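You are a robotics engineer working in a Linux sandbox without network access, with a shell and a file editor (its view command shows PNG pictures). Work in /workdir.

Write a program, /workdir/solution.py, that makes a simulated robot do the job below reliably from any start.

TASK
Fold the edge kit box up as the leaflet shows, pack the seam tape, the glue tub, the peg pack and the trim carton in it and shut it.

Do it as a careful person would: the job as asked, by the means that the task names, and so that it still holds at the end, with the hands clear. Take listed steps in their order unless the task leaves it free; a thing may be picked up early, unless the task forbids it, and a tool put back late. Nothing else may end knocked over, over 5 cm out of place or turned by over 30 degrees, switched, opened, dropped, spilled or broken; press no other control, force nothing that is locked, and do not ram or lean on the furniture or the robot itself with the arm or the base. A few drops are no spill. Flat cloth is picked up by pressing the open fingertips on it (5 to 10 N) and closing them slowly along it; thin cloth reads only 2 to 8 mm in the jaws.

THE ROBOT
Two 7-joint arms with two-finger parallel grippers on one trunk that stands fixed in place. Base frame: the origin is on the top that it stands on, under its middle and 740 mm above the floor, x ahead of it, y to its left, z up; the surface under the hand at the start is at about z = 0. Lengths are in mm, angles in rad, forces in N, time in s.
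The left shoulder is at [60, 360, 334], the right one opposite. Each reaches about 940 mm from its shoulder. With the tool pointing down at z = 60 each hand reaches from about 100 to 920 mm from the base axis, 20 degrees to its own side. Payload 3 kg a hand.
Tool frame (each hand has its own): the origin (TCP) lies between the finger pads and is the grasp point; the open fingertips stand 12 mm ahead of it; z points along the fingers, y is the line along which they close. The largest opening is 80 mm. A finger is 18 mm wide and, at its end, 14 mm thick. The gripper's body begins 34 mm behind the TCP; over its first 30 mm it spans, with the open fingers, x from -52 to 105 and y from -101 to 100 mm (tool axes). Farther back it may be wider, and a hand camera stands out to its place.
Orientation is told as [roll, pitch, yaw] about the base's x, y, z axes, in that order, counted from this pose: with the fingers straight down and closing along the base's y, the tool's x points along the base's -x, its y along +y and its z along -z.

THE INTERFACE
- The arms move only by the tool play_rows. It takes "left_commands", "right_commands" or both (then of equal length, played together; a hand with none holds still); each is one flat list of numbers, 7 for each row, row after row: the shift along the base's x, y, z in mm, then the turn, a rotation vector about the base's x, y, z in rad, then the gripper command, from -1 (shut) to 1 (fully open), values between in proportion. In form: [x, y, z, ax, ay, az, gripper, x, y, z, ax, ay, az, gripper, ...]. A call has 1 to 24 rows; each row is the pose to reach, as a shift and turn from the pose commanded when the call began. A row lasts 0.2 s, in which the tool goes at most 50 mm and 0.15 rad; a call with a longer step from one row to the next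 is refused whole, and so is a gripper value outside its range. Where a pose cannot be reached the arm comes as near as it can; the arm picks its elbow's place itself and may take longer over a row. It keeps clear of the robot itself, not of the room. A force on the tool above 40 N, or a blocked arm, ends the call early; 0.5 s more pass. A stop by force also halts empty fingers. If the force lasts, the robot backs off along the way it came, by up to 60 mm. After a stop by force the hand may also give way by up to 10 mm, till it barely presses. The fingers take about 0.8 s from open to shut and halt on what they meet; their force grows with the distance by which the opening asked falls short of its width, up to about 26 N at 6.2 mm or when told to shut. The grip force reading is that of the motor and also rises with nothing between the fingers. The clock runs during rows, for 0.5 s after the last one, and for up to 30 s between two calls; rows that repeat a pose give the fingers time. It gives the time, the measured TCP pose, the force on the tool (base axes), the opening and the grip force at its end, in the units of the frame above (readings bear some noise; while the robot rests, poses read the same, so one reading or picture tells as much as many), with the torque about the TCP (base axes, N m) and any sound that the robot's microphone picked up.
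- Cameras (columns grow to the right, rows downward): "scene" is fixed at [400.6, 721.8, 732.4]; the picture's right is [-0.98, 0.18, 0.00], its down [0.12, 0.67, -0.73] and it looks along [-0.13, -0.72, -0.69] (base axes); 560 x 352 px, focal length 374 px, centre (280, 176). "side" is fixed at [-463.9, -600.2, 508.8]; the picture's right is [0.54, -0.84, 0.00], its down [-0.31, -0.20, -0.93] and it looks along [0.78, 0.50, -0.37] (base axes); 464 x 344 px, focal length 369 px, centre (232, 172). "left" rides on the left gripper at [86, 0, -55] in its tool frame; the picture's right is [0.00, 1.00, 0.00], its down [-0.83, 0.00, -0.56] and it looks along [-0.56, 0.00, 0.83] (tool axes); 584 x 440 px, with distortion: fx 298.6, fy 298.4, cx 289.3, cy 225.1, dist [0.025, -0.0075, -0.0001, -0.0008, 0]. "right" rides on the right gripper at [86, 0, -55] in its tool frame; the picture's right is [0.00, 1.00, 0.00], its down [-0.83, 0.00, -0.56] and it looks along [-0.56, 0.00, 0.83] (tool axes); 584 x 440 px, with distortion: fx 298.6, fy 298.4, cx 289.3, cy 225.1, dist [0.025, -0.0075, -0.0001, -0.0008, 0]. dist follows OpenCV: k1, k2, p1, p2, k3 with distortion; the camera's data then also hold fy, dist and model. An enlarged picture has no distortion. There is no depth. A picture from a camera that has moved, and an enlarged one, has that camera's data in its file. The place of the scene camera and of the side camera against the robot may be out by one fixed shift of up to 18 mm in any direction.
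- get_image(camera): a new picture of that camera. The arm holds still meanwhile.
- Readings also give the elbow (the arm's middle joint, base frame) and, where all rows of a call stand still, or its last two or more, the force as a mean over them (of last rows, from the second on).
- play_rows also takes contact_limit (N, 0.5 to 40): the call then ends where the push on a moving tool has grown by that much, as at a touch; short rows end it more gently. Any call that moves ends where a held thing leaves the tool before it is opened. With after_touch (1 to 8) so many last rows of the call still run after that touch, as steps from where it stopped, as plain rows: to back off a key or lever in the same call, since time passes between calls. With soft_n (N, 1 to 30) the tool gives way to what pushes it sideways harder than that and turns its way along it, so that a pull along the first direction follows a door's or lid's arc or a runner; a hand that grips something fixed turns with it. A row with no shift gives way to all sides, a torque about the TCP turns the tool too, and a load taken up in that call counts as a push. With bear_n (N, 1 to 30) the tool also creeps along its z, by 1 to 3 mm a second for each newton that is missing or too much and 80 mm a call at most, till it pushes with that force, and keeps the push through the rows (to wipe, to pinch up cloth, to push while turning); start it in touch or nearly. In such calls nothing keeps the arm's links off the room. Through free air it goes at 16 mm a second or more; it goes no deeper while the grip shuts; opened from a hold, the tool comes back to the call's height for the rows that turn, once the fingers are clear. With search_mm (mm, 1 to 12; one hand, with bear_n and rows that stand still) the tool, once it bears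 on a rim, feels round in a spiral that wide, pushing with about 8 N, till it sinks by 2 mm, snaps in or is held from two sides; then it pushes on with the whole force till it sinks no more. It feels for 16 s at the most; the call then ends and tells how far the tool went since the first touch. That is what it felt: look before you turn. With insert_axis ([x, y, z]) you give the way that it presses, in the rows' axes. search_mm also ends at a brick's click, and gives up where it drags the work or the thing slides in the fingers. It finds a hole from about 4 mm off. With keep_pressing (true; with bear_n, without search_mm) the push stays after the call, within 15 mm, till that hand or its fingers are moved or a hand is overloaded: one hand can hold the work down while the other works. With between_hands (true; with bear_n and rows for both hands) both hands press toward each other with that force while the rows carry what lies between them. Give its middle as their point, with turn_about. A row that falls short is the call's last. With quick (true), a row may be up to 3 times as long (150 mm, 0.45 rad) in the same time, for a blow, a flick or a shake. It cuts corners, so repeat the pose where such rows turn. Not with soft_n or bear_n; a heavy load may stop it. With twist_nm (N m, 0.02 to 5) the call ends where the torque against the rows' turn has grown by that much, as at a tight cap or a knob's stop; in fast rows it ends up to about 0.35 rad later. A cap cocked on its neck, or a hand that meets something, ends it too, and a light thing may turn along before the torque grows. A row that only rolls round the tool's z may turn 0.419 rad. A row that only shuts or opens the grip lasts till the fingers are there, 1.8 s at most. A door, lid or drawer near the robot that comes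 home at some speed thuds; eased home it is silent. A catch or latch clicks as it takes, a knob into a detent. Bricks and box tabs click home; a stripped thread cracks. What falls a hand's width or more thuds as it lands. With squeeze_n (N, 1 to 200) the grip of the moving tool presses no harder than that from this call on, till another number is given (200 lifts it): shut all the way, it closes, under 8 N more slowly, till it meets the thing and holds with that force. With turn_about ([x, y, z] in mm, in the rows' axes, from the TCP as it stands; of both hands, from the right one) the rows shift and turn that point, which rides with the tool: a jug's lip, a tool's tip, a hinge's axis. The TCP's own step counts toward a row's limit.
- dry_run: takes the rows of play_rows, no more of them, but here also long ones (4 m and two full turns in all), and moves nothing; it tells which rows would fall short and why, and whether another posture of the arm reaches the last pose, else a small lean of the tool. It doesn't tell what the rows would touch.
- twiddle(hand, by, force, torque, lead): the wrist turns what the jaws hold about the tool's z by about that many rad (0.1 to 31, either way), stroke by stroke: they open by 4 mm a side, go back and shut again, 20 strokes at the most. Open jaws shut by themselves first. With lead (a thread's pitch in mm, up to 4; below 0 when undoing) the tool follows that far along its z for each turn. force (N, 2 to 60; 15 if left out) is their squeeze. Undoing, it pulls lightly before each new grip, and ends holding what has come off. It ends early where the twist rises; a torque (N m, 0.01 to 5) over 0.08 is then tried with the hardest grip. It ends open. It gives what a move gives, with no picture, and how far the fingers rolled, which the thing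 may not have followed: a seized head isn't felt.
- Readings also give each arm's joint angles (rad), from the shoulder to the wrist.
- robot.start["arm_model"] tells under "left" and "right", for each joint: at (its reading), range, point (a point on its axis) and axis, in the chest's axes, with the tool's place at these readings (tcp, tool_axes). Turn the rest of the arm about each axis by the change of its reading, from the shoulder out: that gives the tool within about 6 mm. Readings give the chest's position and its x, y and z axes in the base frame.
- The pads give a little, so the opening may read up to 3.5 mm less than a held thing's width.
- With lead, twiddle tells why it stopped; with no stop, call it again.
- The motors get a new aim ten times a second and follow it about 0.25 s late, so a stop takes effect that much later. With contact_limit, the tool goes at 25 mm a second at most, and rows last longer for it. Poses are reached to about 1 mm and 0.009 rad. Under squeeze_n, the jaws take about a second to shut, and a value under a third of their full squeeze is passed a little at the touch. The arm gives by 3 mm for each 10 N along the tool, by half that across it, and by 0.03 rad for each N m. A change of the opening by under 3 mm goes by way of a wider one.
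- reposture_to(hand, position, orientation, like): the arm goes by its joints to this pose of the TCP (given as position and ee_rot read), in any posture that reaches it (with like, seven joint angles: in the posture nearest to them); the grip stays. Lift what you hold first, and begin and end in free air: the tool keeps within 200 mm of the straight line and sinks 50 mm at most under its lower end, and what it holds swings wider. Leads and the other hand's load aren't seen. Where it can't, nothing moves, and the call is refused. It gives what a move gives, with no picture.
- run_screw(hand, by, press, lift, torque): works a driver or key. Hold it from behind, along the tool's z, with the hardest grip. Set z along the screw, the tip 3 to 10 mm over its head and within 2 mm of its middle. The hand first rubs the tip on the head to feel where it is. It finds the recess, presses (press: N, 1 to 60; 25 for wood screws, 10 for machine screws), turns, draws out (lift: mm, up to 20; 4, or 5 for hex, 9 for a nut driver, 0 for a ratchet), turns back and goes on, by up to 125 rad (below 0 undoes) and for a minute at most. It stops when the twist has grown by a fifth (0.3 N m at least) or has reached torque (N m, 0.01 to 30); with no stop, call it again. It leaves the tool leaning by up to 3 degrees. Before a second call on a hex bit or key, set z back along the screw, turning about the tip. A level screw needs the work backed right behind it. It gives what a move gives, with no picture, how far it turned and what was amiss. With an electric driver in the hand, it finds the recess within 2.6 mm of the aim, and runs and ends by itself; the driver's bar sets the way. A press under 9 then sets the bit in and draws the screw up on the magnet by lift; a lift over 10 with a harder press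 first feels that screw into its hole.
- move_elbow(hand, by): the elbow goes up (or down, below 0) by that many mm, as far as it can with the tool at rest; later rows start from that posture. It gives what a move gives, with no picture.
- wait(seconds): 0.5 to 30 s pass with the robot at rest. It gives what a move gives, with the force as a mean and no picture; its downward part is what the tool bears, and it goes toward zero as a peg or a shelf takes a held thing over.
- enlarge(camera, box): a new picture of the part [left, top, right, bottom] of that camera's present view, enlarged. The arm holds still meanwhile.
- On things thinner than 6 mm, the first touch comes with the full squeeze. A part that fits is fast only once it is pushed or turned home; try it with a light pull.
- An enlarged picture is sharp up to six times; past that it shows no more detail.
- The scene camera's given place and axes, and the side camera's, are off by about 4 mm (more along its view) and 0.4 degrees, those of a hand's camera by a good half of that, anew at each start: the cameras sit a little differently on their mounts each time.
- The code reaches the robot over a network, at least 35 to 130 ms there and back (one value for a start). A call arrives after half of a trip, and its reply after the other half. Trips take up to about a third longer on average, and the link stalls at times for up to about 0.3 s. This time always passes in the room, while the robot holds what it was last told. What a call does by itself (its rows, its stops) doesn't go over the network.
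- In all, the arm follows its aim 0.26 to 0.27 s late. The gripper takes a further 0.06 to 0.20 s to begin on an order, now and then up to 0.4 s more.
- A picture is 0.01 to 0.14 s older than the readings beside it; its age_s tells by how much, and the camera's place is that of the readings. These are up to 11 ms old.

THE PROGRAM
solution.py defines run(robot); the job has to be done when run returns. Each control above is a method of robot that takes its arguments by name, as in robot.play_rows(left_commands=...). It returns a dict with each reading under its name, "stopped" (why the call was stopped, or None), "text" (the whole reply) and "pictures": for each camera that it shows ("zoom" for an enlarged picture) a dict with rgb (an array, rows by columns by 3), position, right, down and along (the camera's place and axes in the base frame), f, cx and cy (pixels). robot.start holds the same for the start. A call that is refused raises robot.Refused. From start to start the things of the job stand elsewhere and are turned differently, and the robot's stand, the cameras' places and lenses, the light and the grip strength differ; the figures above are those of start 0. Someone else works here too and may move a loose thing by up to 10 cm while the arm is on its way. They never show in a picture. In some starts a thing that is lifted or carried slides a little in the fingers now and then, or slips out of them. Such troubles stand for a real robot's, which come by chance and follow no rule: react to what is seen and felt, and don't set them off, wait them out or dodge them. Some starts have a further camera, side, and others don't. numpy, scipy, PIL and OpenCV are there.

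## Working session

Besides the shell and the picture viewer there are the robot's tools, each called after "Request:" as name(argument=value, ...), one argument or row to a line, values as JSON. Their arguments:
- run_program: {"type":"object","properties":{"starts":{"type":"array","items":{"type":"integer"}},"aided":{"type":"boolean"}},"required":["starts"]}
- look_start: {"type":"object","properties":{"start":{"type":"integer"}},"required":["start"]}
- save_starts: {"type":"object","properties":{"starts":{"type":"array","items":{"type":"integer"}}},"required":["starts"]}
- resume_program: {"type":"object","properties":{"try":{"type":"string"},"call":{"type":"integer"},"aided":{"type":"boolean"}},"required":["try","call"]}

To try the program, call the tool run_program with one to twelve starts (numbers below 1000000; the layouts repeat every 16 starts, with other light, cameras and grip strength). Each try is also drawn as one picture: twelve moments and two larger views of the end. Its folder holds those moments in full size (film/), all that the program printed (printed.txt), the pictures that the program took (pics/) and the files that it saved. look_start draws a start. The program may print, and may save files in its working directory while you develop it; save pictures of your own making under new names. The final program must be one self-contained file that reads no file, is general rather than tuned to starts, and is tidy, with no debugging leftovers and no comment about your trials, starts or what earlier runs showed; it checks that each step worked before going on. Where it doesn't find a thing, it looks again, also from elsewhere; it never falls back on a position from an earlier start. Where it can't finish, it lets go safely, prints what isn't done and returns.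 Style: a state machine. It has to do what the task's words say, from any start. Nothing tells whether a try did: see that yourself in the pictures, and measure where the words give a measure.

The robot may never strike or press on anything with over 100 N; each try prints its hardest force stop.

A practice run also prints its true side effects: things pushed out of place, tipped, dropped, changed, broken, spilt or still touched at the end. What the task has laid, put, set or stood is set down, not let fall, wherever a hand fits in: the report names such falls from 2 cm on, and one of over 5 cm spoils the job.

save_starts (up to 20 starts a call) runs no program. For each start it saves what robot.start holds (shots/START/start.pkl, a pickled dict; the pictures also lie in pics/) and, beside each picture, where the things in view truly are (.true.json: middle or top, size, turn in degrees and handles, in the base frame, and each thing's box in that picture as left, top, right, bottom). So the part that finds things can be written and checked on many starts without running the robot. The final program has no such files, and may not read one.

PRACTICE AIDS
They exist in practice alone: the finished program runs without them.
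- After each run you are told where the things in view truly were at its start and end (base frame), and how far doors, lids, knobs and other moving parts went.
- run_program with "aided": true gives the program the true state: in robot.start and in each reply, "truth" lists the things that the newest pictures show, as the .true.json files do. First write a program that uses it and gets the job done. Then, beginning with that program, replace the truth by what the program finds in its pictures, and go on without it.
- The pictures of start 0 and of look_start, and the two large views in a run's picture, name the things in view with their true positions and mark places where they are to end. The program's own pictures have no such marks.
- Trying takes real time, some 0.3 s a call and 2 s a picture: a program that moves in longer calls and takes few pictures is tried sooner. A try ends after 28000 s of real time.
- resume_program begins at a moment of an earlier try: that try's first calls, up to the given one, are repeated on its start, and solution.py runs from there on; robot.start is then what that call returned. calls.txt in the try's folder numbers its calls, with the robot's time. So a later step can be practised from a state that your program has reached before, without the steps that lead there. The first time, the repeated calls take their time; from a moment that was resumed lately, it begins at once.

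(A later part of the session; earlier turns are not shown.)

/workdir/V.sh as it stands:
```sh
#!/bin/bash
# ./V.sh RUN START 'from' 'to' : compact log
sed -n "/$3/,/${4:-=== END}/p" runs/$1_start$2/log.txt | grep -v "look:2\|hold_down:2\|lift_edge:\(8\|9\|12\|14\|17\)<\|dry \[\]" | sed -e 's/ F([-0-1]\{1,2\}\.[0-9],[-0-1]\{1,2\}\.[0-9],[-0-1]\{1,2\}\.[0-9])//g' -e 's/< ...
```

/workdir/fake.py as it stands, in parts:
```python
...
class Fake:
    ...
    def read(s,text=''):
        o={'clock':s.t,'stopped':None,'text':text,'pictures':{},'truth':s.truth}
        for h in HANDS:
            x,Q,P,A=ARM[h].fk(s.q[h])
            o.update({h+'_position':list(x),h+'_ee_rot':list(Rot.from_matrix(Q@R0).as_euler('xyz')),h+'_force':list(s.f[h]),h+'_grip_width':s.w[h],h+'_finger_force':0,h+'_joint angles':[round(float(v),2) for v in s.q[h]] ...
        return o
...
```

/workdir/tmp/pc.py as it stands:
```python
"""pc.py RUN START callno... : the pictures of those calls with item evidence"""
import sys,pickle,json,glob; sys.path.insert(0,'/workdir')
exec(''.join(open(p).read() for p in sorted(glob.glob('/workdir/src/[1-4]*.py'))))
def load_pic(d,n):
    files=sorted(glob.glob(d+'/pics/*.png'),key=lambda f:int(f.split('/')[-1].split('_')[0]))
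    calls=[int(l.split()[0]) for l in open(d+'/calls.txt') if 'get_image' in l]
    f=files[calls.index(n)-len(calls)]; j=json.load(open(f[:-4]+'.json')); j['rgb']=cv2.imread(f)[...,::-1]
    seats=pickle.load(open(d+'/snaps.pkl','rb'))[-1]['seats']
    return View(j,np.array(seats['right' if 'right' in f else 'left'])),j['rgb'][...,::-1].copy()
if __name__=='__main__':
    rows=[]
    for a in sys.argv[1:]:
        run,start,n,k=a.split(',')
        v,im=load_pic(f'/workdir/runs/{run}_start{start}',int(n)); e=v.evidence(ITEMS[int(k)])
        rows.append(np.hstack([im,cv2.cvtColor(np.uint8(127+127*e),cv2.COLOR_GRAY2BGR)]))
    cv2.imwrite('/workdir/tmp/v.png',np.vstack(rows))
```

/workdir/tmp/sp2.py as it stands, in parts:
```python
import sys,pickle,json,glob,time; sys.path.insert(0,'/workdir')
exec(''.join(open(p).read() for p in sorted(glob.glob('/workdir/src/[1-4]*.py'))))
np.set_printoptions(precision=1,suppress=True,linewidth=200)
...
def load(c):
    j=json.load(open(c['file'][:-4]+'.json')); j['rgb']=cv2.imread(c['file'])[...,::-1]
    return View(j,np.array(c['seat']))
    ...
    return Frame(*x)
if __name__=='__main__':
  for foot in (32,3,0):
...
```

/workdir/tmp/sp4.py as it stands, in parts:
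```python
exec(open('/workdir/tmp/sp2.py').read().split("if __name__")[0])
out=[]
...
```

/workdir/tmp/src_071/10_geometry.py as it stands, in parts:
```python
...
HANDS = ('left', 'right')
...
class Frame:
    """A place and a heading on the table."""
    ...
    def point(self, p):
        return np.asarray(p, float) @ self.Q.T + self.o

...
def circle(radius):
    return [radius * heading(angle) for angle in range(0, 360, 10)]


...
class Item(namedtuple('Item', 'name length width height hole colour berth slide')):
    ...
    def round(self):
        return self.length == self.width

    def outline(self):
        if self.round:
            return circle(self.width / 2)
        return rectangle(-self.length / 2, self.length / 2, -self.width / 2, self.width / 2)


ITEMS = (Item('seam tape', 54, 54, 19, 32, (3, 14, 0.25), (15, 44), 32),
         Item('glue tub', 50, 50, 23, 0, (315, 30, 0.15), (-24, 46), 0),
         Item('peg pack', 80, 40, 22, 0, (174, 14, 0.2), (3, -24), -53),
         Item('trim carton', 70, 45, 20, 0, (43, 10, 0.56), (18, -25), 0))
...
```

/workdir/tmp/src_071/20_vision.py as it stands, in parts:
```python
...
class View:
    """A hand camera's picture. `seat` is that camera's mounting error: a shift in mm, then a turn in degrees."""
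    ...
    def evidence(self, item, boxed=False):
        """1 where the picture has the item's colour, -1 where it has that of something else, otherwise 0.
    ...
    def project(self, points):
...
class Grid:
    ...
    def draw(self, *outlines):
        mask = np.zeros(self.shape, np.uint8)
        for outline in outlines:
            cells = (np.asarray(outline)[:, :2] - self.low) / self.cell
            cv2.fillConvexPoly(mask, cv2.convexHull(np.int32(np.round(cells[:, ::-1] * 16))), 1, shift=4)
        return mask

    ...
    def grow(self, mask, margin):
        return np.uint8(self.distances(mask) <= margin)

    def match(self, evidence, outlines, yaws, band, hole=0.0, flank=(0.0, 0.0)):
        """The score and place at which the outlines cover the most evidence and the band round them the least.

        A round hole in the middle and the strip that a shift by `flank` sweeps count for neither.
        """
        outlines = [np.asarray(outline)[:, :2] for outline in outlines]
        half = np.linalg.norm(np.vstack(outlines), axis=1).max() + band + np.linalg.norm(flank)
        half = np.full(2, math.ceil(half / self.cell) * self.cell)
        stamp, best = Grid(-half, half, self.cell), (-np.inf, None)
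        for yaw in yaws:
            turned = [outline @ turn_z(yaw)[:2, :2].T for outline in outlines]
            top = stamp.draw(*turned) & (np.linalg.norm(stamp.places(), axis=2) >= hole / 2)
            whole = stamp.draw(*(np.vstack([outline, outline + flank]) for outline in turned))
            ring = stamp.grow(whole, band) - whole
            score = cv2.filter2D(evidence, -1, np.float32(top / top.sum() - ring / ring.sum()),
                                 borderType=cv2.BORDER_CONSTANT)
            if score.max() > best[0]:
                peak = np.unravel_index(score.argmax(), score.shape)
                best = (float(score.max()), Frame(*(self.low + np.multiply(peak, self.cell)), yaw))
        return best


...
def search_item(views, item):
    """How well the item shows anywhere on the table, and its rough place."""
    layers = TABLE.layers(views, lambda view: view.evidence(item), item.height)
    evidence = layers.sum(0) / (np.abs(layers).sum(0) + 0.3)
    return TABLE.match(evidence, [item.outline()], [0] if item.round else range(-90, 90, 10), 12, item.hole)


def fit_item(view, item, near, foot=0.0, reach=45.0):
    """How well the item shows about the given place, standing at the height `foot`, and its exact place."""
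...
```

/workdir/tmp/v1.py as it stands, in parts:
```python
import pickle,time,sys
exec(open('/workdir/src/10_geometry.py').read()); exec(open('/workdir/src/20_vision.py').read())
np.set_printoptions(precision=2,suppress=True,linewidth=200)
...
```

View /workdir/tmp/v.png

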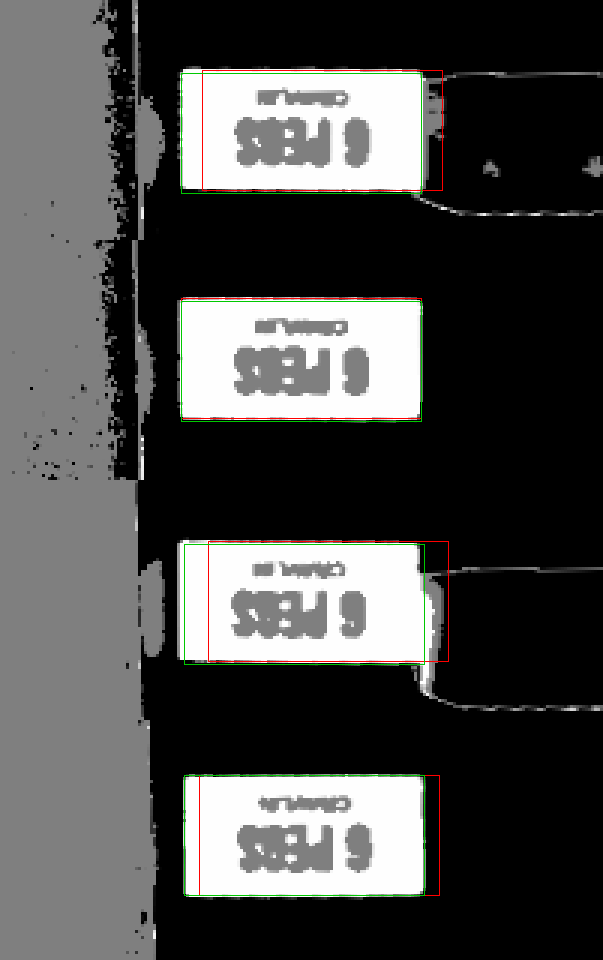

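```bash
cd /workdir && cat > tmp/sp5.py <<'EOF'
exec(open('/workdir/tmp/sp2.py').read().split("if __name__")[0])
src=open('/workdir/src/20_vision.py').read()
old="ring = stamp.grow(whole, band) - whole"
new="ring = stamp.grow(stamp.draw(*turned), band) & 1 - whole"
exec(src.replace(old,new))
for foot in (3,0):
    R=[]
    cs=[c for c in cases if c['foot']==foot and c['tilt']<5]
    if foot==0: cs=[c for k,c in enumerate(cs) if k%3==0 or np.hypot(*c['err'])>2.7]
    for c in cs:
        v=load(c); item=I[c['name']]
        s,p=fit_item(v,item,Frame(*c['near']),foot)
        row=[np.hypot(*c['err']),np.linalg.norm(p.o[:2]-c['true'][:2]),c['score'],s]
        if c['score']>0.85: R.append(row)
        if max(row[:2])>3.3 or s<1.1: print('  ',c['d'][-11:],c['n'],c['name'],c['z'],np.round(row,2).tolist())
    print(foot,len(R),np.percentile(R,[0,50,90,97,100],axis=0).T.round(1).tolist())
EOF
time python3 tmp/sp5.py
```

```text
   /068_start5 507 peg pack 3.0 [4.66, 1.32, 0.87, 1.84]
   /068_start5 528 trim carton 3.0 [6.05, 2.06, 0.77, 1.75]
   071_start26 607 glue tub 3.0 [3.3, 2.55, 1.62, 1.61]
3 73 [[0.1, 1.0, 1.9, 3.0, 4.7], [0.1, 1.1, 2.2, 2.9, 3.0], [0.9, 1.7, 1.9, 1.9, 1.9], [1.5, 1.7, 1.9, 1.9, 1.9]]
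   069_start10 502 peg pack 0.0 [8.06, 5.1, 1.61, 1.69]
   070_start18 43 peg pack 0.0 [4.0, 0.0, 1.73, 1.81]
   071_start18 43 peg pack 0.0 [5.0, 0.0, 1.65, 1.8]
   071_start18 524 trim carton 0.0 [4.0, 1.0, 1.71, 1.8]
   071_start27 501 peg pack 0.0 [7.07, 2.24, 1.65, 1.72]
0 185 [[0.0, 1.0, 2.6, 3.2, 8.1], [0.0, 1.0, 2.2, 2.8, 5.1], [1.2, 1.7, 1.9, 1.9, 1.9], [1.2, 1.8, 1.8, 1.8, 1.9]]
real	0m24.715s
user	0m24.664s
sys	0m0.335s
```

```bash
cd /workdir && cat > tmp/s22.py <<'EOF'
import sys; sys.argv=['x']; sys.path.insert(0,'/workdir/tmp')
exec(open('/workdir/tmp/pc.py').read().split("if __name__")[0])
d='/workdir/runs/071_start22'
calls=[int(l.split()[0]) for l in open(d+'/calls.txt') if 'get_image' in l]; print(calls)
V=[load_pic(d,n) for n in calls[:8]]
item=ITEMS[3]
print(search_item([v for v,_ in V],item)[0],[round(search_item([v for v,_ in V],i)[0],2) for i in ITEMS])
out=[]
for v,im in V:
    u,w=np.int32(v.project(np.array([317.,-471,20])))
    if 0<u<584 and 0<w<440:
        e=cv2.cvtColor(np.uint8(127+127*v.evidence(item)),cv2.COLOR_GRAY2BGR)
        crop=lambda a:cv2.resize(cv2.copyMakeBorder(a,50,50,50,50,0)[w:w+100,u:u+100],None,fx=3,fy=3,interpolation=cv2.INTER_NEAREST)
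        out.append(np.vstack([crop(im),crop(e)])); print(np.percentile(v.hsv[w-8:w+8,u-8:u+8].reshape(-1,3),[25,50,75,90],axis=0).T.round(2).tolist())
cv2.imwrite('/workdir/tmp/v.png',np.hstack(out))
EOF
python3 tmp/s22.py; W=170 ./V.sh 071 16 '=== clear' | grep -n "" | sed -n '1,200p' | grep -A22 -B3 "SPOT peg" | head -60
```

```text
[3, 4, 6, 7, 9, 10, 14, 15, 18, 19, 21, 22, 24, 25, 29, 30, 33, 34, 36, 37, 39, 40, 43, 44, 47, 48, 50, 51, 53, 54, 57, 58]
0.5746247172355652 [0.69, 1.31, 1.28, 0.57]
[[58.86, 59.86, 60.42, 60.92], [0.34, 0.36, 0.38, 0.39], [0.78, 0.85, 0.86, 0.86]]
[[55.55, 58.31, 59.33, 60.07], [0.43, 0.46, 0.48, 0.5], [0.68, 0.75, 0.78, 0.78]]
[[67.62, 81.41, 85.92, 110.73], [0.28, 0.33, 0.36, 0.67], [0.76, 0.89, 0.94, 0.96]]
73:94 can_follow:3 dry [('right hand would fall short', "row 9, 10 (row 9: the arm would meet the robot's body; short by 4.0 mm and 0.0 rad; another posture of the arm reach
74:95 can_follow:3 dry [('right hand would fall short', "row 8, 9, 10 (row 8: the arm would meet the robot's body; short by 12.0 mm and 0.0 rad; no clear posture reaches the
75:98 take:3   R(83,-187,97) w55.7 |  
76:  SPOT peg pack 1.55 (82,-235,-87) moved(-2,1) err(-1,0) 1 z[0, 22.0] tilt0
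77:100 grasp:2   R(80,-217,41) w55.7 |  
78:101 grasp:3   R(82,-237,12) w55.7 |  
79:102 grasp:5   R(82,-237,12) w39.8 |  
80:103 convey:1   R(81,-237,44) F(5,0,-3) w39.8 |  
81:104 convey:1   R(311,-179,44) w39.8 |  
82:105 lower:2   R(311,-179,33) w39.8 |   touch
83:106 lower:2   R(311,-179,31) w39.8 |   touch
84:107 convey:1   R(311,-179,44) w39.8 |  
85:108 convey:1   R(83,-239,45) F(5,1,-2) w39.8 |  
86:109 lower:2   R(82,-239,45) w39.8 |   touch
87:110 lower:2   R(81,-238,37) w39.8 |   touch
88:111 lower:2   R(81,-238,36) w39.8 |   touch
89:112 convey:1   R(83,-238,44) w39.8 |  
90:113 put_aside:4   R(83,-238,43) F(3,0,-3) w39.8 |   touch
91:114 release:1   R(-263,-228,43) w47.8 |  (215,85,26)
92:115 fetch:9   R(83,-237,113) w47.8 |  
93:116 fetch:9   R(308,-169,248) w80.0 |  
94:117 fetch:9 reposture_to  R(309,-170,248) w80.0 |  
95:118 can_follow:3 dry [('right hand would fall short', "row 9, 10 (row 9: the arm would meet the robot's body; short by 25.0 mm and 0.0 rad; no clear posture reaches the l
96:119 can_follow:3 dry [('right hand would fall short', "row 9, 10 (row 9: the arm would meet the robot's body; short by 4.0 mm and 0.0 rad; another posture of the arm reac
97:120 can_follow:3 dry [('right hand would fall short', "row 8, 9, 10 (row 8: the arm would meet the robot's body; short by 12.0 mm and 0.0 rad; no clear posture reaches th
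98:*** TROUBLE in clear the table: the hand does not get at the peg pack
```

View /workdir/tmp/v.png

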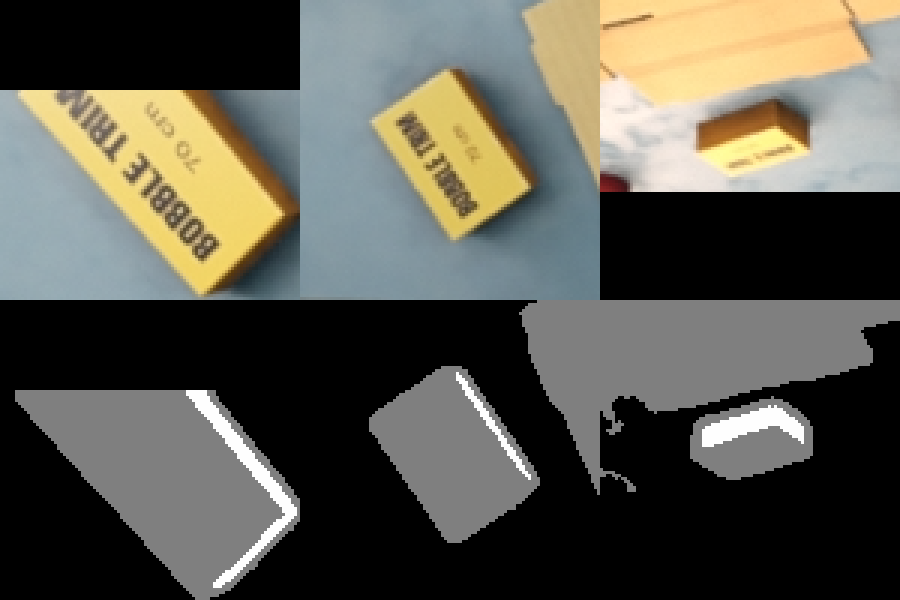

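```bash
cd /workdir && ls shots | sort -n | tr '\n' ' '; ls shots/0 shots/0/pics; head -c 1500 shots/0/pics/*right*.true.json; df -h . | tail -1
```

```text
0 1 2 3 4 5 6 7 8 9 10 11 12 13 14 15 shots/0:
pics
start.pkl

shots/0/pics:
000_left.json
000_left.png
000_left.true.json
000_right.json
000_right.png
000_right.true.json
000_scene.json
000_scene.png
000_scene.true.json
000_side.json
000_side.png
000_side.true.json
{"time_s": 0.0, "things": [{"name": "edge kit box", "centre": [216.0, 85.0, 2.0], "size": [173.0, 163.0, 3.0], "yaw": 27.0, "tilt": 0, "foot_top_z": [0.0, 3.0]}, {"name": "seam tape", "centre": [191.0, -189.0, 10.0], "size": [54.0, 54.0, 19.0], "yaw": -6.0, "tilt": 0, "foot_top_z": [0.0, 19.0]}, {"name": "edge kit box inside", "top": [215.0, 87.0, 3.0], "size": [146.0, 126.0], "yaw": 27.0}, {"name": "glue tub", "centre": [266.0, -281.0, 12.0], "size": [50.0, 50.0, 23.0], "yaw": -82.0, "tilt": 0, "foot_top_z": [0.0, 23.0]}, {"name": "peg pack", "centre": [83.0, -235.0, 11.0], "size": [80.0, 40.0, 22.0], "yaw": 92.0, "tilt": 0, "foot_top_z": [0.0, 22.0]}, {"name": "trim carton", "centre": [406.0, -227.0, 10.0], "size": [70.0, 45.0, 20.0], "yaw": 148.0, "tilt": 0, "foot_top_z": [0.0, 20.0], "box": [497, 48, 586, 128]}, {"name": "box leaflet", "centre": [580.0, 83.0, 133.0], "size": [420.0, 193.0, 265.0], "yaw": -99.0, "tilt": 0, "foot_top_z": [0.0, 265.0], "box": [521, 153, 589, 253]}, {"name": "fabric bolt", "centre": [464.0, -480.0, 20.0], "size": [130.0, 480.0, 40.0], "yaw": -89.0, "tilt": 0, "foot_top_z": [0.0, 40.0], "box": [260, -2, 394, 281]}, {"name": "edge kit box right front ear", "centre": [363.0, 40.0, 2.0], "handles": [[370.0, 17.0, 2.0]], "moves": "turns", "axis": [-0.89, -0.45, 0.0], "pivot": [351.0, 66.0, 2.0], "now": -0.0, "shut_open": [90.0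, 0.0]}, {"name": "edge kit box inner wall", "centre": [289.0, -59.0, 2.0], "handles": [[296.0, -73.0, 2.0]], "moves": "tur/dev/vda        252G  3.0G   79G   4% /
```

Request:
save_starts(
  starts=[100,101,102,103,104,105,106,107,108,109,110,111,112,113,114,115,116,117,118,119],
)

```text
shots/100: start.pkl, pics/000_scene.true.json, pics/000_right.true.json, pics/000_left.true.json, pics/000_side.true.json
shots/101: start.pkl, pics/000_scene.true.json, pics/000_right.true.json, pics/000_left.true.json, pics/000_side.true.json
shots/102: start.pkl, pics/000_scene.true.json, pics/000_right.true.json, pics/000_left.true.json, pics/000_side.true.json
shots/103: start.pkl, pics/000_scene.true.json, pics/000_right.true.json, pics/000_left.true.json, pics/000_side.true.json
shots/104: start.pkl, pics/000_scene.true.json, pics/000_right.true.json, pics/000_left.true.json, pics/000_side.true.json
shots/105: start.pkl, pics/000_scene.true.json, pics/000_right.true.json, pics/000_left.true.json, pics/000_side.true.json
shots/106: start.pkl, pics/000_scene.true.json, pics/000_right.true.json, pics/000_left.true.json, pics/000_side.true.json
shots/107: start.pkl, pics/000_scene.true.json, pics/000_right.true.json, pics/000_left.true.json, pics/000_side.true.json
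shots/108: start.pkl, pics/000_scene.true.json, pics/000_right.true.json, pics/000_left.true.json, pics/000_side.true.json
shots/109: start.pkl, pics/000_scene.true.json, pics/000_right.true.json, pics/000_left.true.json, pics/000_side.true.json
shots/110: start.pkl, pics/000_scene.true.json, pics/000_right.true.json, pics/000_left.true.json, pics/000_side.true.json
shots/111: start.pkl, pics/000_scene.true.json, pics/000_right.true.json, pics/000_left.true.json, pics/000_side.true.json
shots/112: start.pkl, pics/000_scene.true.json, pics/000_right.true.json, pics/000_left.true.json, pics/000_side.true.json
shots/113: start.pkl, pics/000_scene.true.json, pics/000_right.true.json, pics/000_left.true.json, pics/000_side.true.json
shots/114: start.pkl, pics/000_scene.true.json, pics/000_right.true.json, pics/000_left.true.json, pics/000_side.true.json
shots/115: start.pkl, pics/000_scene.true.json, pics/000_right.true.json, pics/000_left.true.json, pics/000_side.true.json
shots/116: start.pkl, pics/000_scene.true.json, pics/000_right.true.json, pics/000_left.true.json, pics/000_side.true.json
shots/117: start.pkl, pics/000_scene.true.json, pics/000_right.true.json, pics/000_left.true.json, pics/000_side.true.json
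shots/118: start.pkl, pics/000_scene.true.json, pics/000_right.true.json, pics/000_left.true.json, pics/000_side.true.json
shots/119: start.pkl, pics/000_scene.true.json, pics/000_right.true.json, pics/000_left.true.json, pics/000_side.true.json
```

Request:
save_starts(
  starts=[120,121,122,123,124,125,126,127,128,129,130,131,132,133,134,135,136,137,138,139],
)

```text
shots/120: start.pkl, pics/000_scene.true.json, pics/000_right.true.json, pics/000_left.true.json, pics/000_side.true.json
shots/121: start.pkl, pics/000_scene.true.json, pics/000_right.true.json, pics/000_left.true.json, pics/000_side.true.json
shots/122: start.pkl, pics/000_scene.true.json, pics/000_right.true.json, pics/000_left.true.json, pics/000_side.true.json
shots/123: start.pkl, pics/000_scene.true.json, pics/000_right.true.json, pics/000_left.true.json, pics/000_side.true.json
shots/124: start.pkl, pics/000_scene.true.json, pics/000_right.true.json, pics/000_left.true.json, pics/000_side.true.json
shots/125: start.pkl, pics/000_scene.true.json, pics/000_right.true.json, pics/000_left.true.json, pics/000_side.true.json
shots/126: start.pkl, pics/000_scene.true.json, pics/000_right.true.json, pics/000_left.true.json, pics/000_side.true.json
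shots/127: start.pkl, pics/000_scene.true.json, pics/000_right.true.json, pics/000_left.true.json, pics/000_side.true.json
shots/128: start.pkl, pics/000_scene.true.json, pics/000_right.true.json, pics/000_left.true.json, pics/000_side.true.json
shots/129: start.pkl, pics/000_scene.true.json, pics/000_right.true.json, pics/000_left.true.json, pics/000_side.true.json
shots/130: start.pkl, pics/000_scene.true.json, pics/000_right.true.json, pics/000_left.true.json, pics/000_side.true.json
shots/131: start.pkl, pics/000_scene.true.json, pics/000_right.true.json, pics/000_left.true.json, pics/000_side.true.json
shots/132: start.pkl, pics/000_scene.true.json, pics/000_right.true.json, pics/000_left.true.json, pics/000_side.true.json
shots/133: start.pkl, pics/000_scene.true.json, pics/000_right.true.json, pics/000_left.true.json, pics/000_side.true.json
shots/134: start.pkl, pics/000_scene.true.json, pics/000_right.true.json, pics/000_left.true.json, pics/000_side.true.json
shots/135: start.pkl, pics/000_scene.true.json, pics/000_right.true.json, pics/000_left.true.json, pics/000_side.true.json
shots/136: start.pkl, pics/000_scene.true.json, pics/000_right.true.json, pics/000_left.true.json, pics/000_side.true.json
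shots/137: start.pkl, pics/000_scene.true.json, pics/000_right.true.json, pics/000_left.true.json, pics/000_side.true.json
shots/138: start.pkl, pics/000_scene.true.json, pics/000_right.true.json, pics/000_left.true.json, pics/000_side.true.json
shots/139: start.pkl, pics/000_scene.true.json, pics/000_right.true.json, pics/000_left.true.json, pics/000_side.true.json
```

```bash
cd /workdir && cat > tmp/cols.py <<'EOF'
"""raw colours of table, card and items in the start pictures of the hand cameras"""
import sys,pickle,json,glob; sys.path.insert(0,'/workdir')
exec(''.join(open(p).read() for p in sorted(glob.glob('/workdir/src/[1-4]*.py'))))
np.set_printoptions(precision=2,suppress=True,linewidth=200)
I={i.name:i for i in ITEMS}
def hsv(c): return cv2.cvtColor(np.float32(c).reshape(1,1,3)/255,cv2.COLOR_RGB2HSV).ravel()
tiles=[]
for d in sorted(glob.glob('/workdir/shots/*'),key=lambda s:int(s.split('/')[-1])):
    if int(d.split('/')[-1])<100: continue
    im=cv2.imread(d+'/pics/000_right.png'); t=cv2.resize(im,None,fx=0.27,fy=0.27,interpolation=cv2.INTER_AREA)
    cv2.putText(t,d.split('/')[-1],(2,12),0,0.45,(0,0,255),1); tiles.append(t)
while len(tiles)%8: tiles.append(0*tiles[0])
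cv2.imwrite('/workdir/tmp/v.png',np.vstack([np.hstack(tiles[k:k+8]) for k in range(0,len(tiles),8)]))
EOF
python3 tmp/cols.py
```

```text
(no output)
```

View /workdir/tmp/v.png

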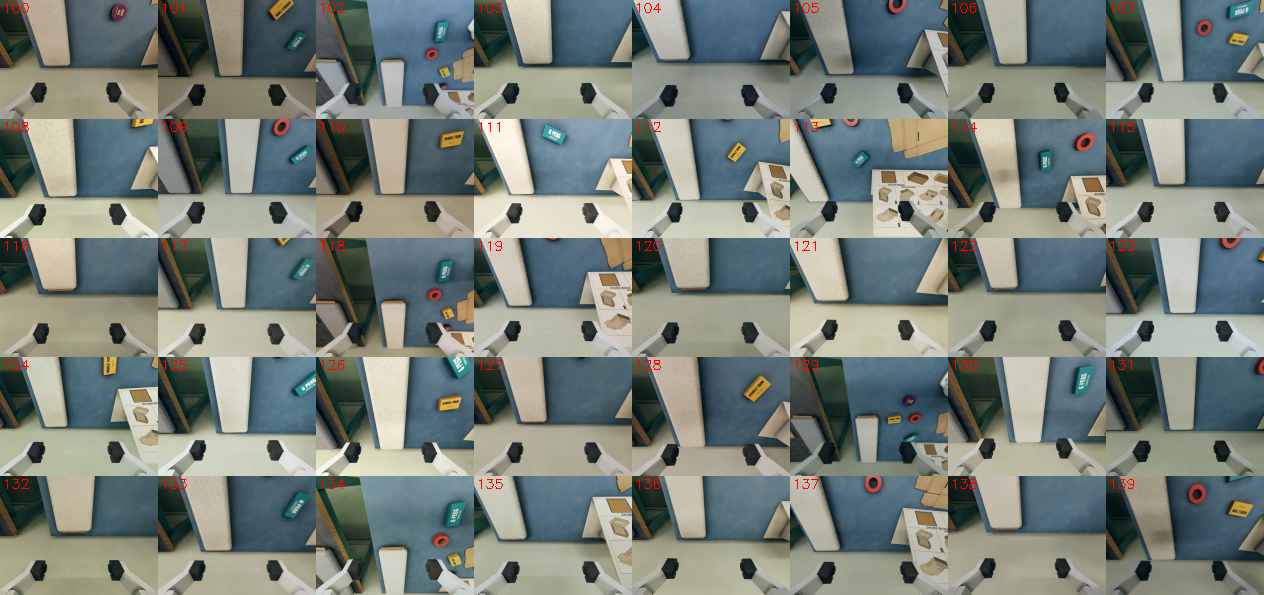

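```bash
cd /workdir && cat > tmp/cols2.py <<'EOF'
import sys,pickle,json,glob; sys.path.insert(0,'/workdir')
exec(''.join(open(p).read() for p in sorted(glob.glob('/workdir/src/[1-4]*.py'))))
np.set_printoptions(precision=2,suppress=True,linewidth=200)
ims=[cv2.imread(f'/workdir/shots/{s}/pics/000_{h}.png') for s in range(100,140) for h in HANDS]
A=np.float32(ims); 
out=np.hstack([np.uint8(np.median(A[0::2],0)),ims[5]])
cv2.imwrite('/workdir/tmp/v.png',out[220:])
EOF
python3 tmp/cols2.py
```

```text
(no output)
```

View /workdir/tmp/v.png

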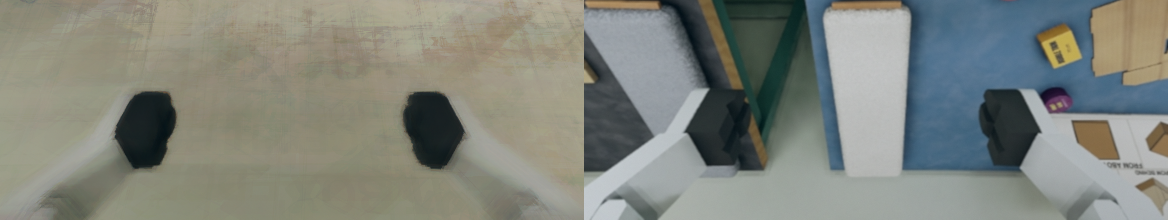

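```bash
cd /workdir && cat > tmp/cols3.py <<'EOF'
import sys,pickle,json,glob; sys.path.insert(0,'/workdir')
exec(''.join(open(p).read() for p in sorted(glob.glob('/workdir/src/[1-4]*.py'))))
np.set_printoptions(precision=2,suppress=True,linewidth=220)
def tour(d):
    files=sorted(glob.glob(d+'/pics/*.png'),key=lambda f:int(f.split('/')[-1].split('_')[0]))
    files=[f for f in files if not f.split('/')[-1].startswith('000')][:8]
    out=[]
    for f in files:
        j=json.load(open(f[:-4]+'.json')); j['rgb']=cv2.imread(f)[...,::-1]; j['hand']=f.split('_')[-1][:-4]; out.append(j)
    return out
def finger(rgb):
    p=np.vstack([rgb[378:398,72:92].reshape(-1,3),rgb[378:398,488:508].reshape(-1,3)]).astype(float)+1
    return np.median(p/p[:,1:2],0)
def table(rgb):
    hsv=cv2.cvtColor(np.float32(rgb)/255,cv2.COLOR_RGB2HSV); m=(np.abs(hsv[...,0]-203)<35)&(hsv[...,1]>0.08)&(hsv[...,2]>0.07)
    p=rgb[m].astype(float)+1
    return np.median(p/p[:,1:2],0)
if __name__=='__main__':
  for d in sorted(glob.glob('/workdir/runs/069_start*')+glob.glob('/workdir/runs/071_start*'))[::1]:
    T=[j for j in tour(d) if j['hand']=='right']
    F=np.array([finger(j['rgb']) for j in T]); B=np.array([table(j['rgb']) for j in T])
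    print(d[-8:],'fR',F[:,0],'fB',F[:,2],'| t/f R',B[:,0]/np.median(F[:,0]),'B',B[:,2]/np.median(F[:,2]))
EOF
python3 tmp/cols3.py
```

```text
9_start0 fR [0.98 1.   0.99 0.98] fB [0.98 0.98 0.98 0.98] | t/f R [0.67 0.71 0.69 0.68] B [1.23 1.2  1.22 1.23]
9_start1 fR [0.95 0.98 0.97 0.95] fB [0.95 1.   1.   0.99] | t/f R [0.72 0.74 0.72 0.71] B [1.21 1.21 1.22 1.22]
_start10 fR [0.96 0.96 0.97 0.94] fB [0.95 1.   0.99 0.97] | t/f R [0.72 0.75 0.75 0.74] B [1.19 1.19 1.19 1.2 ]
_start13 fR [0.99 0.98 0.99 0.99] fB [0.96 0.99 0.98 0.94] | t/f R [0.77 0.81 0.8  0.79] B [1.15 1.14 1.14 1.14]
_start14 fR [1.   1.   1.   1.01] fB [0.94 0.95 0.93 0.91] | t/f R [0.76 0.79 0.79 0.78] B [1.11 1.1  1.1  1.1 ]
9_start2 fR [1.07 1.06 1.06 1.06] fB [0.88 0.94 0.94 0.93] | t/f R [0.79 0.81 0.81 0.8 ] B [1.16 1.15 1.15 1.16]
9_start3 fR [1.03 1.03 1.03 1.03] fB [0.92 0.94 0.93 0.91] | t/f R [0.73 0.75 0.75 0.74] B [1.17 1.16 1.16 1.17]
9_start4 fR [1.02 1.02 1.02 1.01] fB [0.88 0.94 0.95 0.93] | t/f R [0.77 0.79 0.79 0.78] B [1.16 1.15 1.16 1.16]
9_start6 fR [0.97 0.98 0.98 0.97] fB [0.93 0.98 0.97 0.93] | t/f R [0.71 0.73 0.71 0.72] B [1.21 1.2  1.21 1.21]
9_start7 fR [0.94 0.95 0.96 0.94] fB [0.98 1.   0.99 0.98] | t/f R [0.75 0.77 0.77 0.76] B [1.17 1.17 1.17 1.17]
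9_start8 fR [1.   1.01 1.01 0.99] fB [0.95 0.97 0.97 0.95] | t/f R [0.74 0.76 0.76 0.75] B [1.19 1.18 1.19 1.19]
9_start9 fR [0.99 0.99 0.99 0.98] fB [0.94 0.95 0.95 0.92] | t/f R [0.7  0.76 0.77 0.74] B [1.22 1.19 1.19 1.2 ]
_start16 fR [1.02 1.02 1.03 1.03] fB [0.92 0.96 0.96 0.95] | t/f R [0.75 0.75 0.75 0.74] B [1.2  1.19 1.2  1.21]
_start18 fR [1.   1.   1.01 0.99] fB [0.97 0.98 0.97 0.93] | t/f R [0.74 0.77 0.76 0.76] B [1.17 1.17 1.17 1.17]
_start21 fR [1.02 1.01 1.01 1.01] fB [0.89 0.97 0.97 0.94] | t/f R [0.77 0.8  0.8  0.78] B [1.15 1.15 1.15 1.15]
_start22 fR [1.01 1.01 1.01 1.01] fB [0.93 0.97 0.97 0.94] | t/f R [0.82 0.83 0.79 0.8 ] B [1.12 1.12 1.13 1.13]
_start24 fR [1. 1. 1. 1.] fB [0.92 0.95 0.95 0.92] | t/f R [0.72 0.73 0.73 0.72] B [1.18 1.18 1.18 1.19]
_start26 fR [0.98 0.99 0.99 0.97] fB [0.98 0.98 0.97 0.96] | t/f R [0.74 0.76 0.76 0.75] B [1.15 1.14 1.15 1.15]
_start27 fR [1.03 1.04 1.04 1.03] fB [0.91 0.94 0.94 0.92] | t/f R [0.71 0.73 0.73 0.72] B [1.21 1.2  1.2  1.2 ]
_start28 fR [0.99 0.99 1.   0.98] fB [0.94 0.98 0.97 0.96] | t/f R [0.74 0.77 0.77 0.76] B [1.19 1.18 1.18 1.18]
_start29 fR [0.96 0.96 0.96 0.95] fB [0.99 1.01 1.01 0.99] | t/f R [0.74 0.76 0.76 0.75] B [1.18 1.17 1.17 1.18]
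_start31 fR [0.95 0.96 0.96 0.95] fB [1.02 1.04 1.04 1.03] | t/f R [0.74 0.79 0.78 0.76] B [1.2  1.19 1.19 1.2 ]
```

```bash
cd /workdir && cat > tmp/cols4.py <<'EOF'
exec(open('/workdir/tmp/cols3.py').read().split("if __name__")[0])
import matplotlib; matplotlib.use('Agg'); import matplotlib.pyplot as plt
I={i.name:i for i in ITEMS}; D={k:[] for k in list(I)+['card','table']}
def add(j,gain,things,tag):
    v=View(j,np.zeros(6)); rgb=cv2.GaussianBlur(j['rgb'].astype(np.float32),(0,0),0.7)*np.float32(gain)
    hsv=cv2.cvtColor(rgb/255,cv2.COLOR_RGB2HSV)
    def put(k,P):
        uv=v.project(np.array(P,float)); ok=(uv[:,0]>3)&(uv[:,0]<580)&(uv[:,1]>3)&(uv[:,1]<300)
        if ok.mean()<0.8: return
        c=rgb[np.int32(uv[ok,1]),np.int32(uv[ok,0])]; c=c[np.argsort(c.sum(1))]
        m=np.median(c,0); D[k].append((*cv2.cvtColor(np.float32(m).reshape(1,1,3)/255,cv2.COLOR_RGB2HSV).ravel(),tag))
    for t in things:
        if t['name'] in I:
            it=I[t['name']]; F=Frame(*t['centre'][:2],t['yaw']); r=0.8
            put(it.name,[F.point((x*r*s,y*r*s,it.height)) for x,y in it.outline() for s in ((1,) if it.hole else (1,0.9,0.7,0.5))])
        if t['name']=='edge kit box':
            F=Frame(*t['centre'][:2],t['yaw'])
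            for y0 in (-110,0,200): put('card',[F.point((x,y+y0,3)) for x in (-30,0,30) for y in (-15,0,15)])
            for y0 in (-120,0,100): put('table',[F.point((x+165,y+y0,0)) for x in (-8,0,8) for y in (-15,0,15)])
for d in sorted(glob.glob('/workdir/runs/069_start*')+glob.glob('/workdir/runs/071_start*')):
    things=json.load(open(d+'/pics/000_scene.true.json'))['things'] if glob.glob(d+'/pics/000_scene.true.json') else sum((json.load(open(f))['things'] for f in glob.glob(f'/workdir/shots/{int(d.split("start")[1])%16}/pics/*.true.json')),[])
    things=list({t['name']:t for t in things}.values())
    T=tour(d)
    for h in HANDS:
        g=1/np.median([finger(j['rgb']) for j in T if j['hand']==h],0)
        for j in T:
            if j['hand']==h: add(j,g,things,int(d.split('start')[1]))
for s in range(100,140):
    for h in HANDS:
        f=f'/workdir/shots/{s}/pics/000_{h}'; j=json.load(open(f+'.json')); j['rgb']=cv2.imread(f+'.png')[...,::-1]
        add(j,1/finger(j['rgb']),[t for t in json.load(open(f+'.true.json'))['things'] if 'box' in t and t['name'] in I],s)
fig,ax=plt.subplots(1,1,figsize=(13,7))
for (k,a),c in zip(D.items(),('r','m','c','orange','saddlebrown','b')):
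    a=np.array(a); ax.plot((a[:,0]+60)%360-60,a[:,1],'.',color=c,ms=4,label=k)
ax.grid(); ax.legend(); ax.set_xticks(range(-60,301,20)); plt.tight_layout(); plt.savefig('/workdir/tmp/v.png',dpi=90)
pickle.dump(D,open('/workdir/tmp/cols.pkl','wb'))
EOF
python3 tmp/cols4.py
```

```text
Traceback (most recent call last):
  File "/workdir/tmp/cols4.py", line 2, in <module>
    import matplotlib; matplotlib.use('Agg'); import matplotlib.pyplot as plt
    ^^^^^^^^^^^^^^^^^
ModuleNotFoundError: No module named 'matplotlib'
```

View /workdir/tmp/v.png

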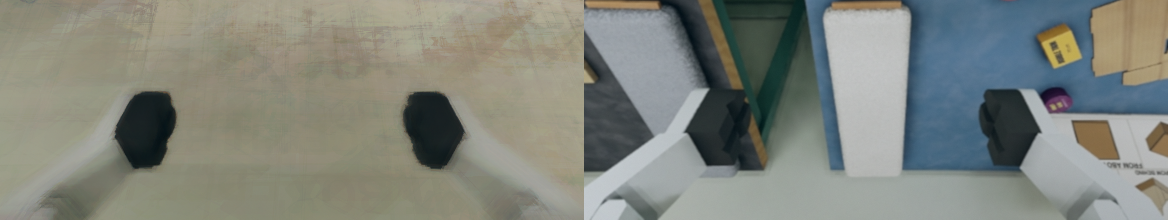

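```bash
cd /workdir && python3 - <<'EOF'
s=open('tmp/cols4.py').read()
s=s.replace("import matplotlib; matplotlib.use('Agg'); import matplotlib.pyplot as plt\n","")
s=s[:s.index("fig,ax=")]+'''
im=np.full((520,1110,3),255,np.uint8)
for h in range(-90,281,10):
    x=int((h+90)*3); cv2.line(im,(x,0),(x,500),(225,225,225),1)
    if h%20==0: cv2.putText(im,str(h),(x-10,515),0,0.4,(0,0,0),1)
for k in range(11): cv2.line(im,(0,500-50*k),(1110,500-50*k),(225,225,225),1); cv2.putText(im,str(k/10),(0,498-50*k),0,0.4,(0,0,0),1)
for (k,a),c in zip(D.items(),((0,0,255),(255,0,255),(160,160,0),(0,190,255),(20,70,120),(255,60,0))):
    for h,sv,v,_ in a: cv2.circle(im,(int(((h+90)%360)*3),int(500-500*sv)),2,c,-1)
cv2.imwrite('/workdir/tmp/v.png',im)
pickle.dump(D,open('/workdir/tmp/cols.pkl','wb'))
'''
open('tmp/cols4.py','w').write(s)
EOF
python3 tmp/cols4.py
```

```text
(no output)
```

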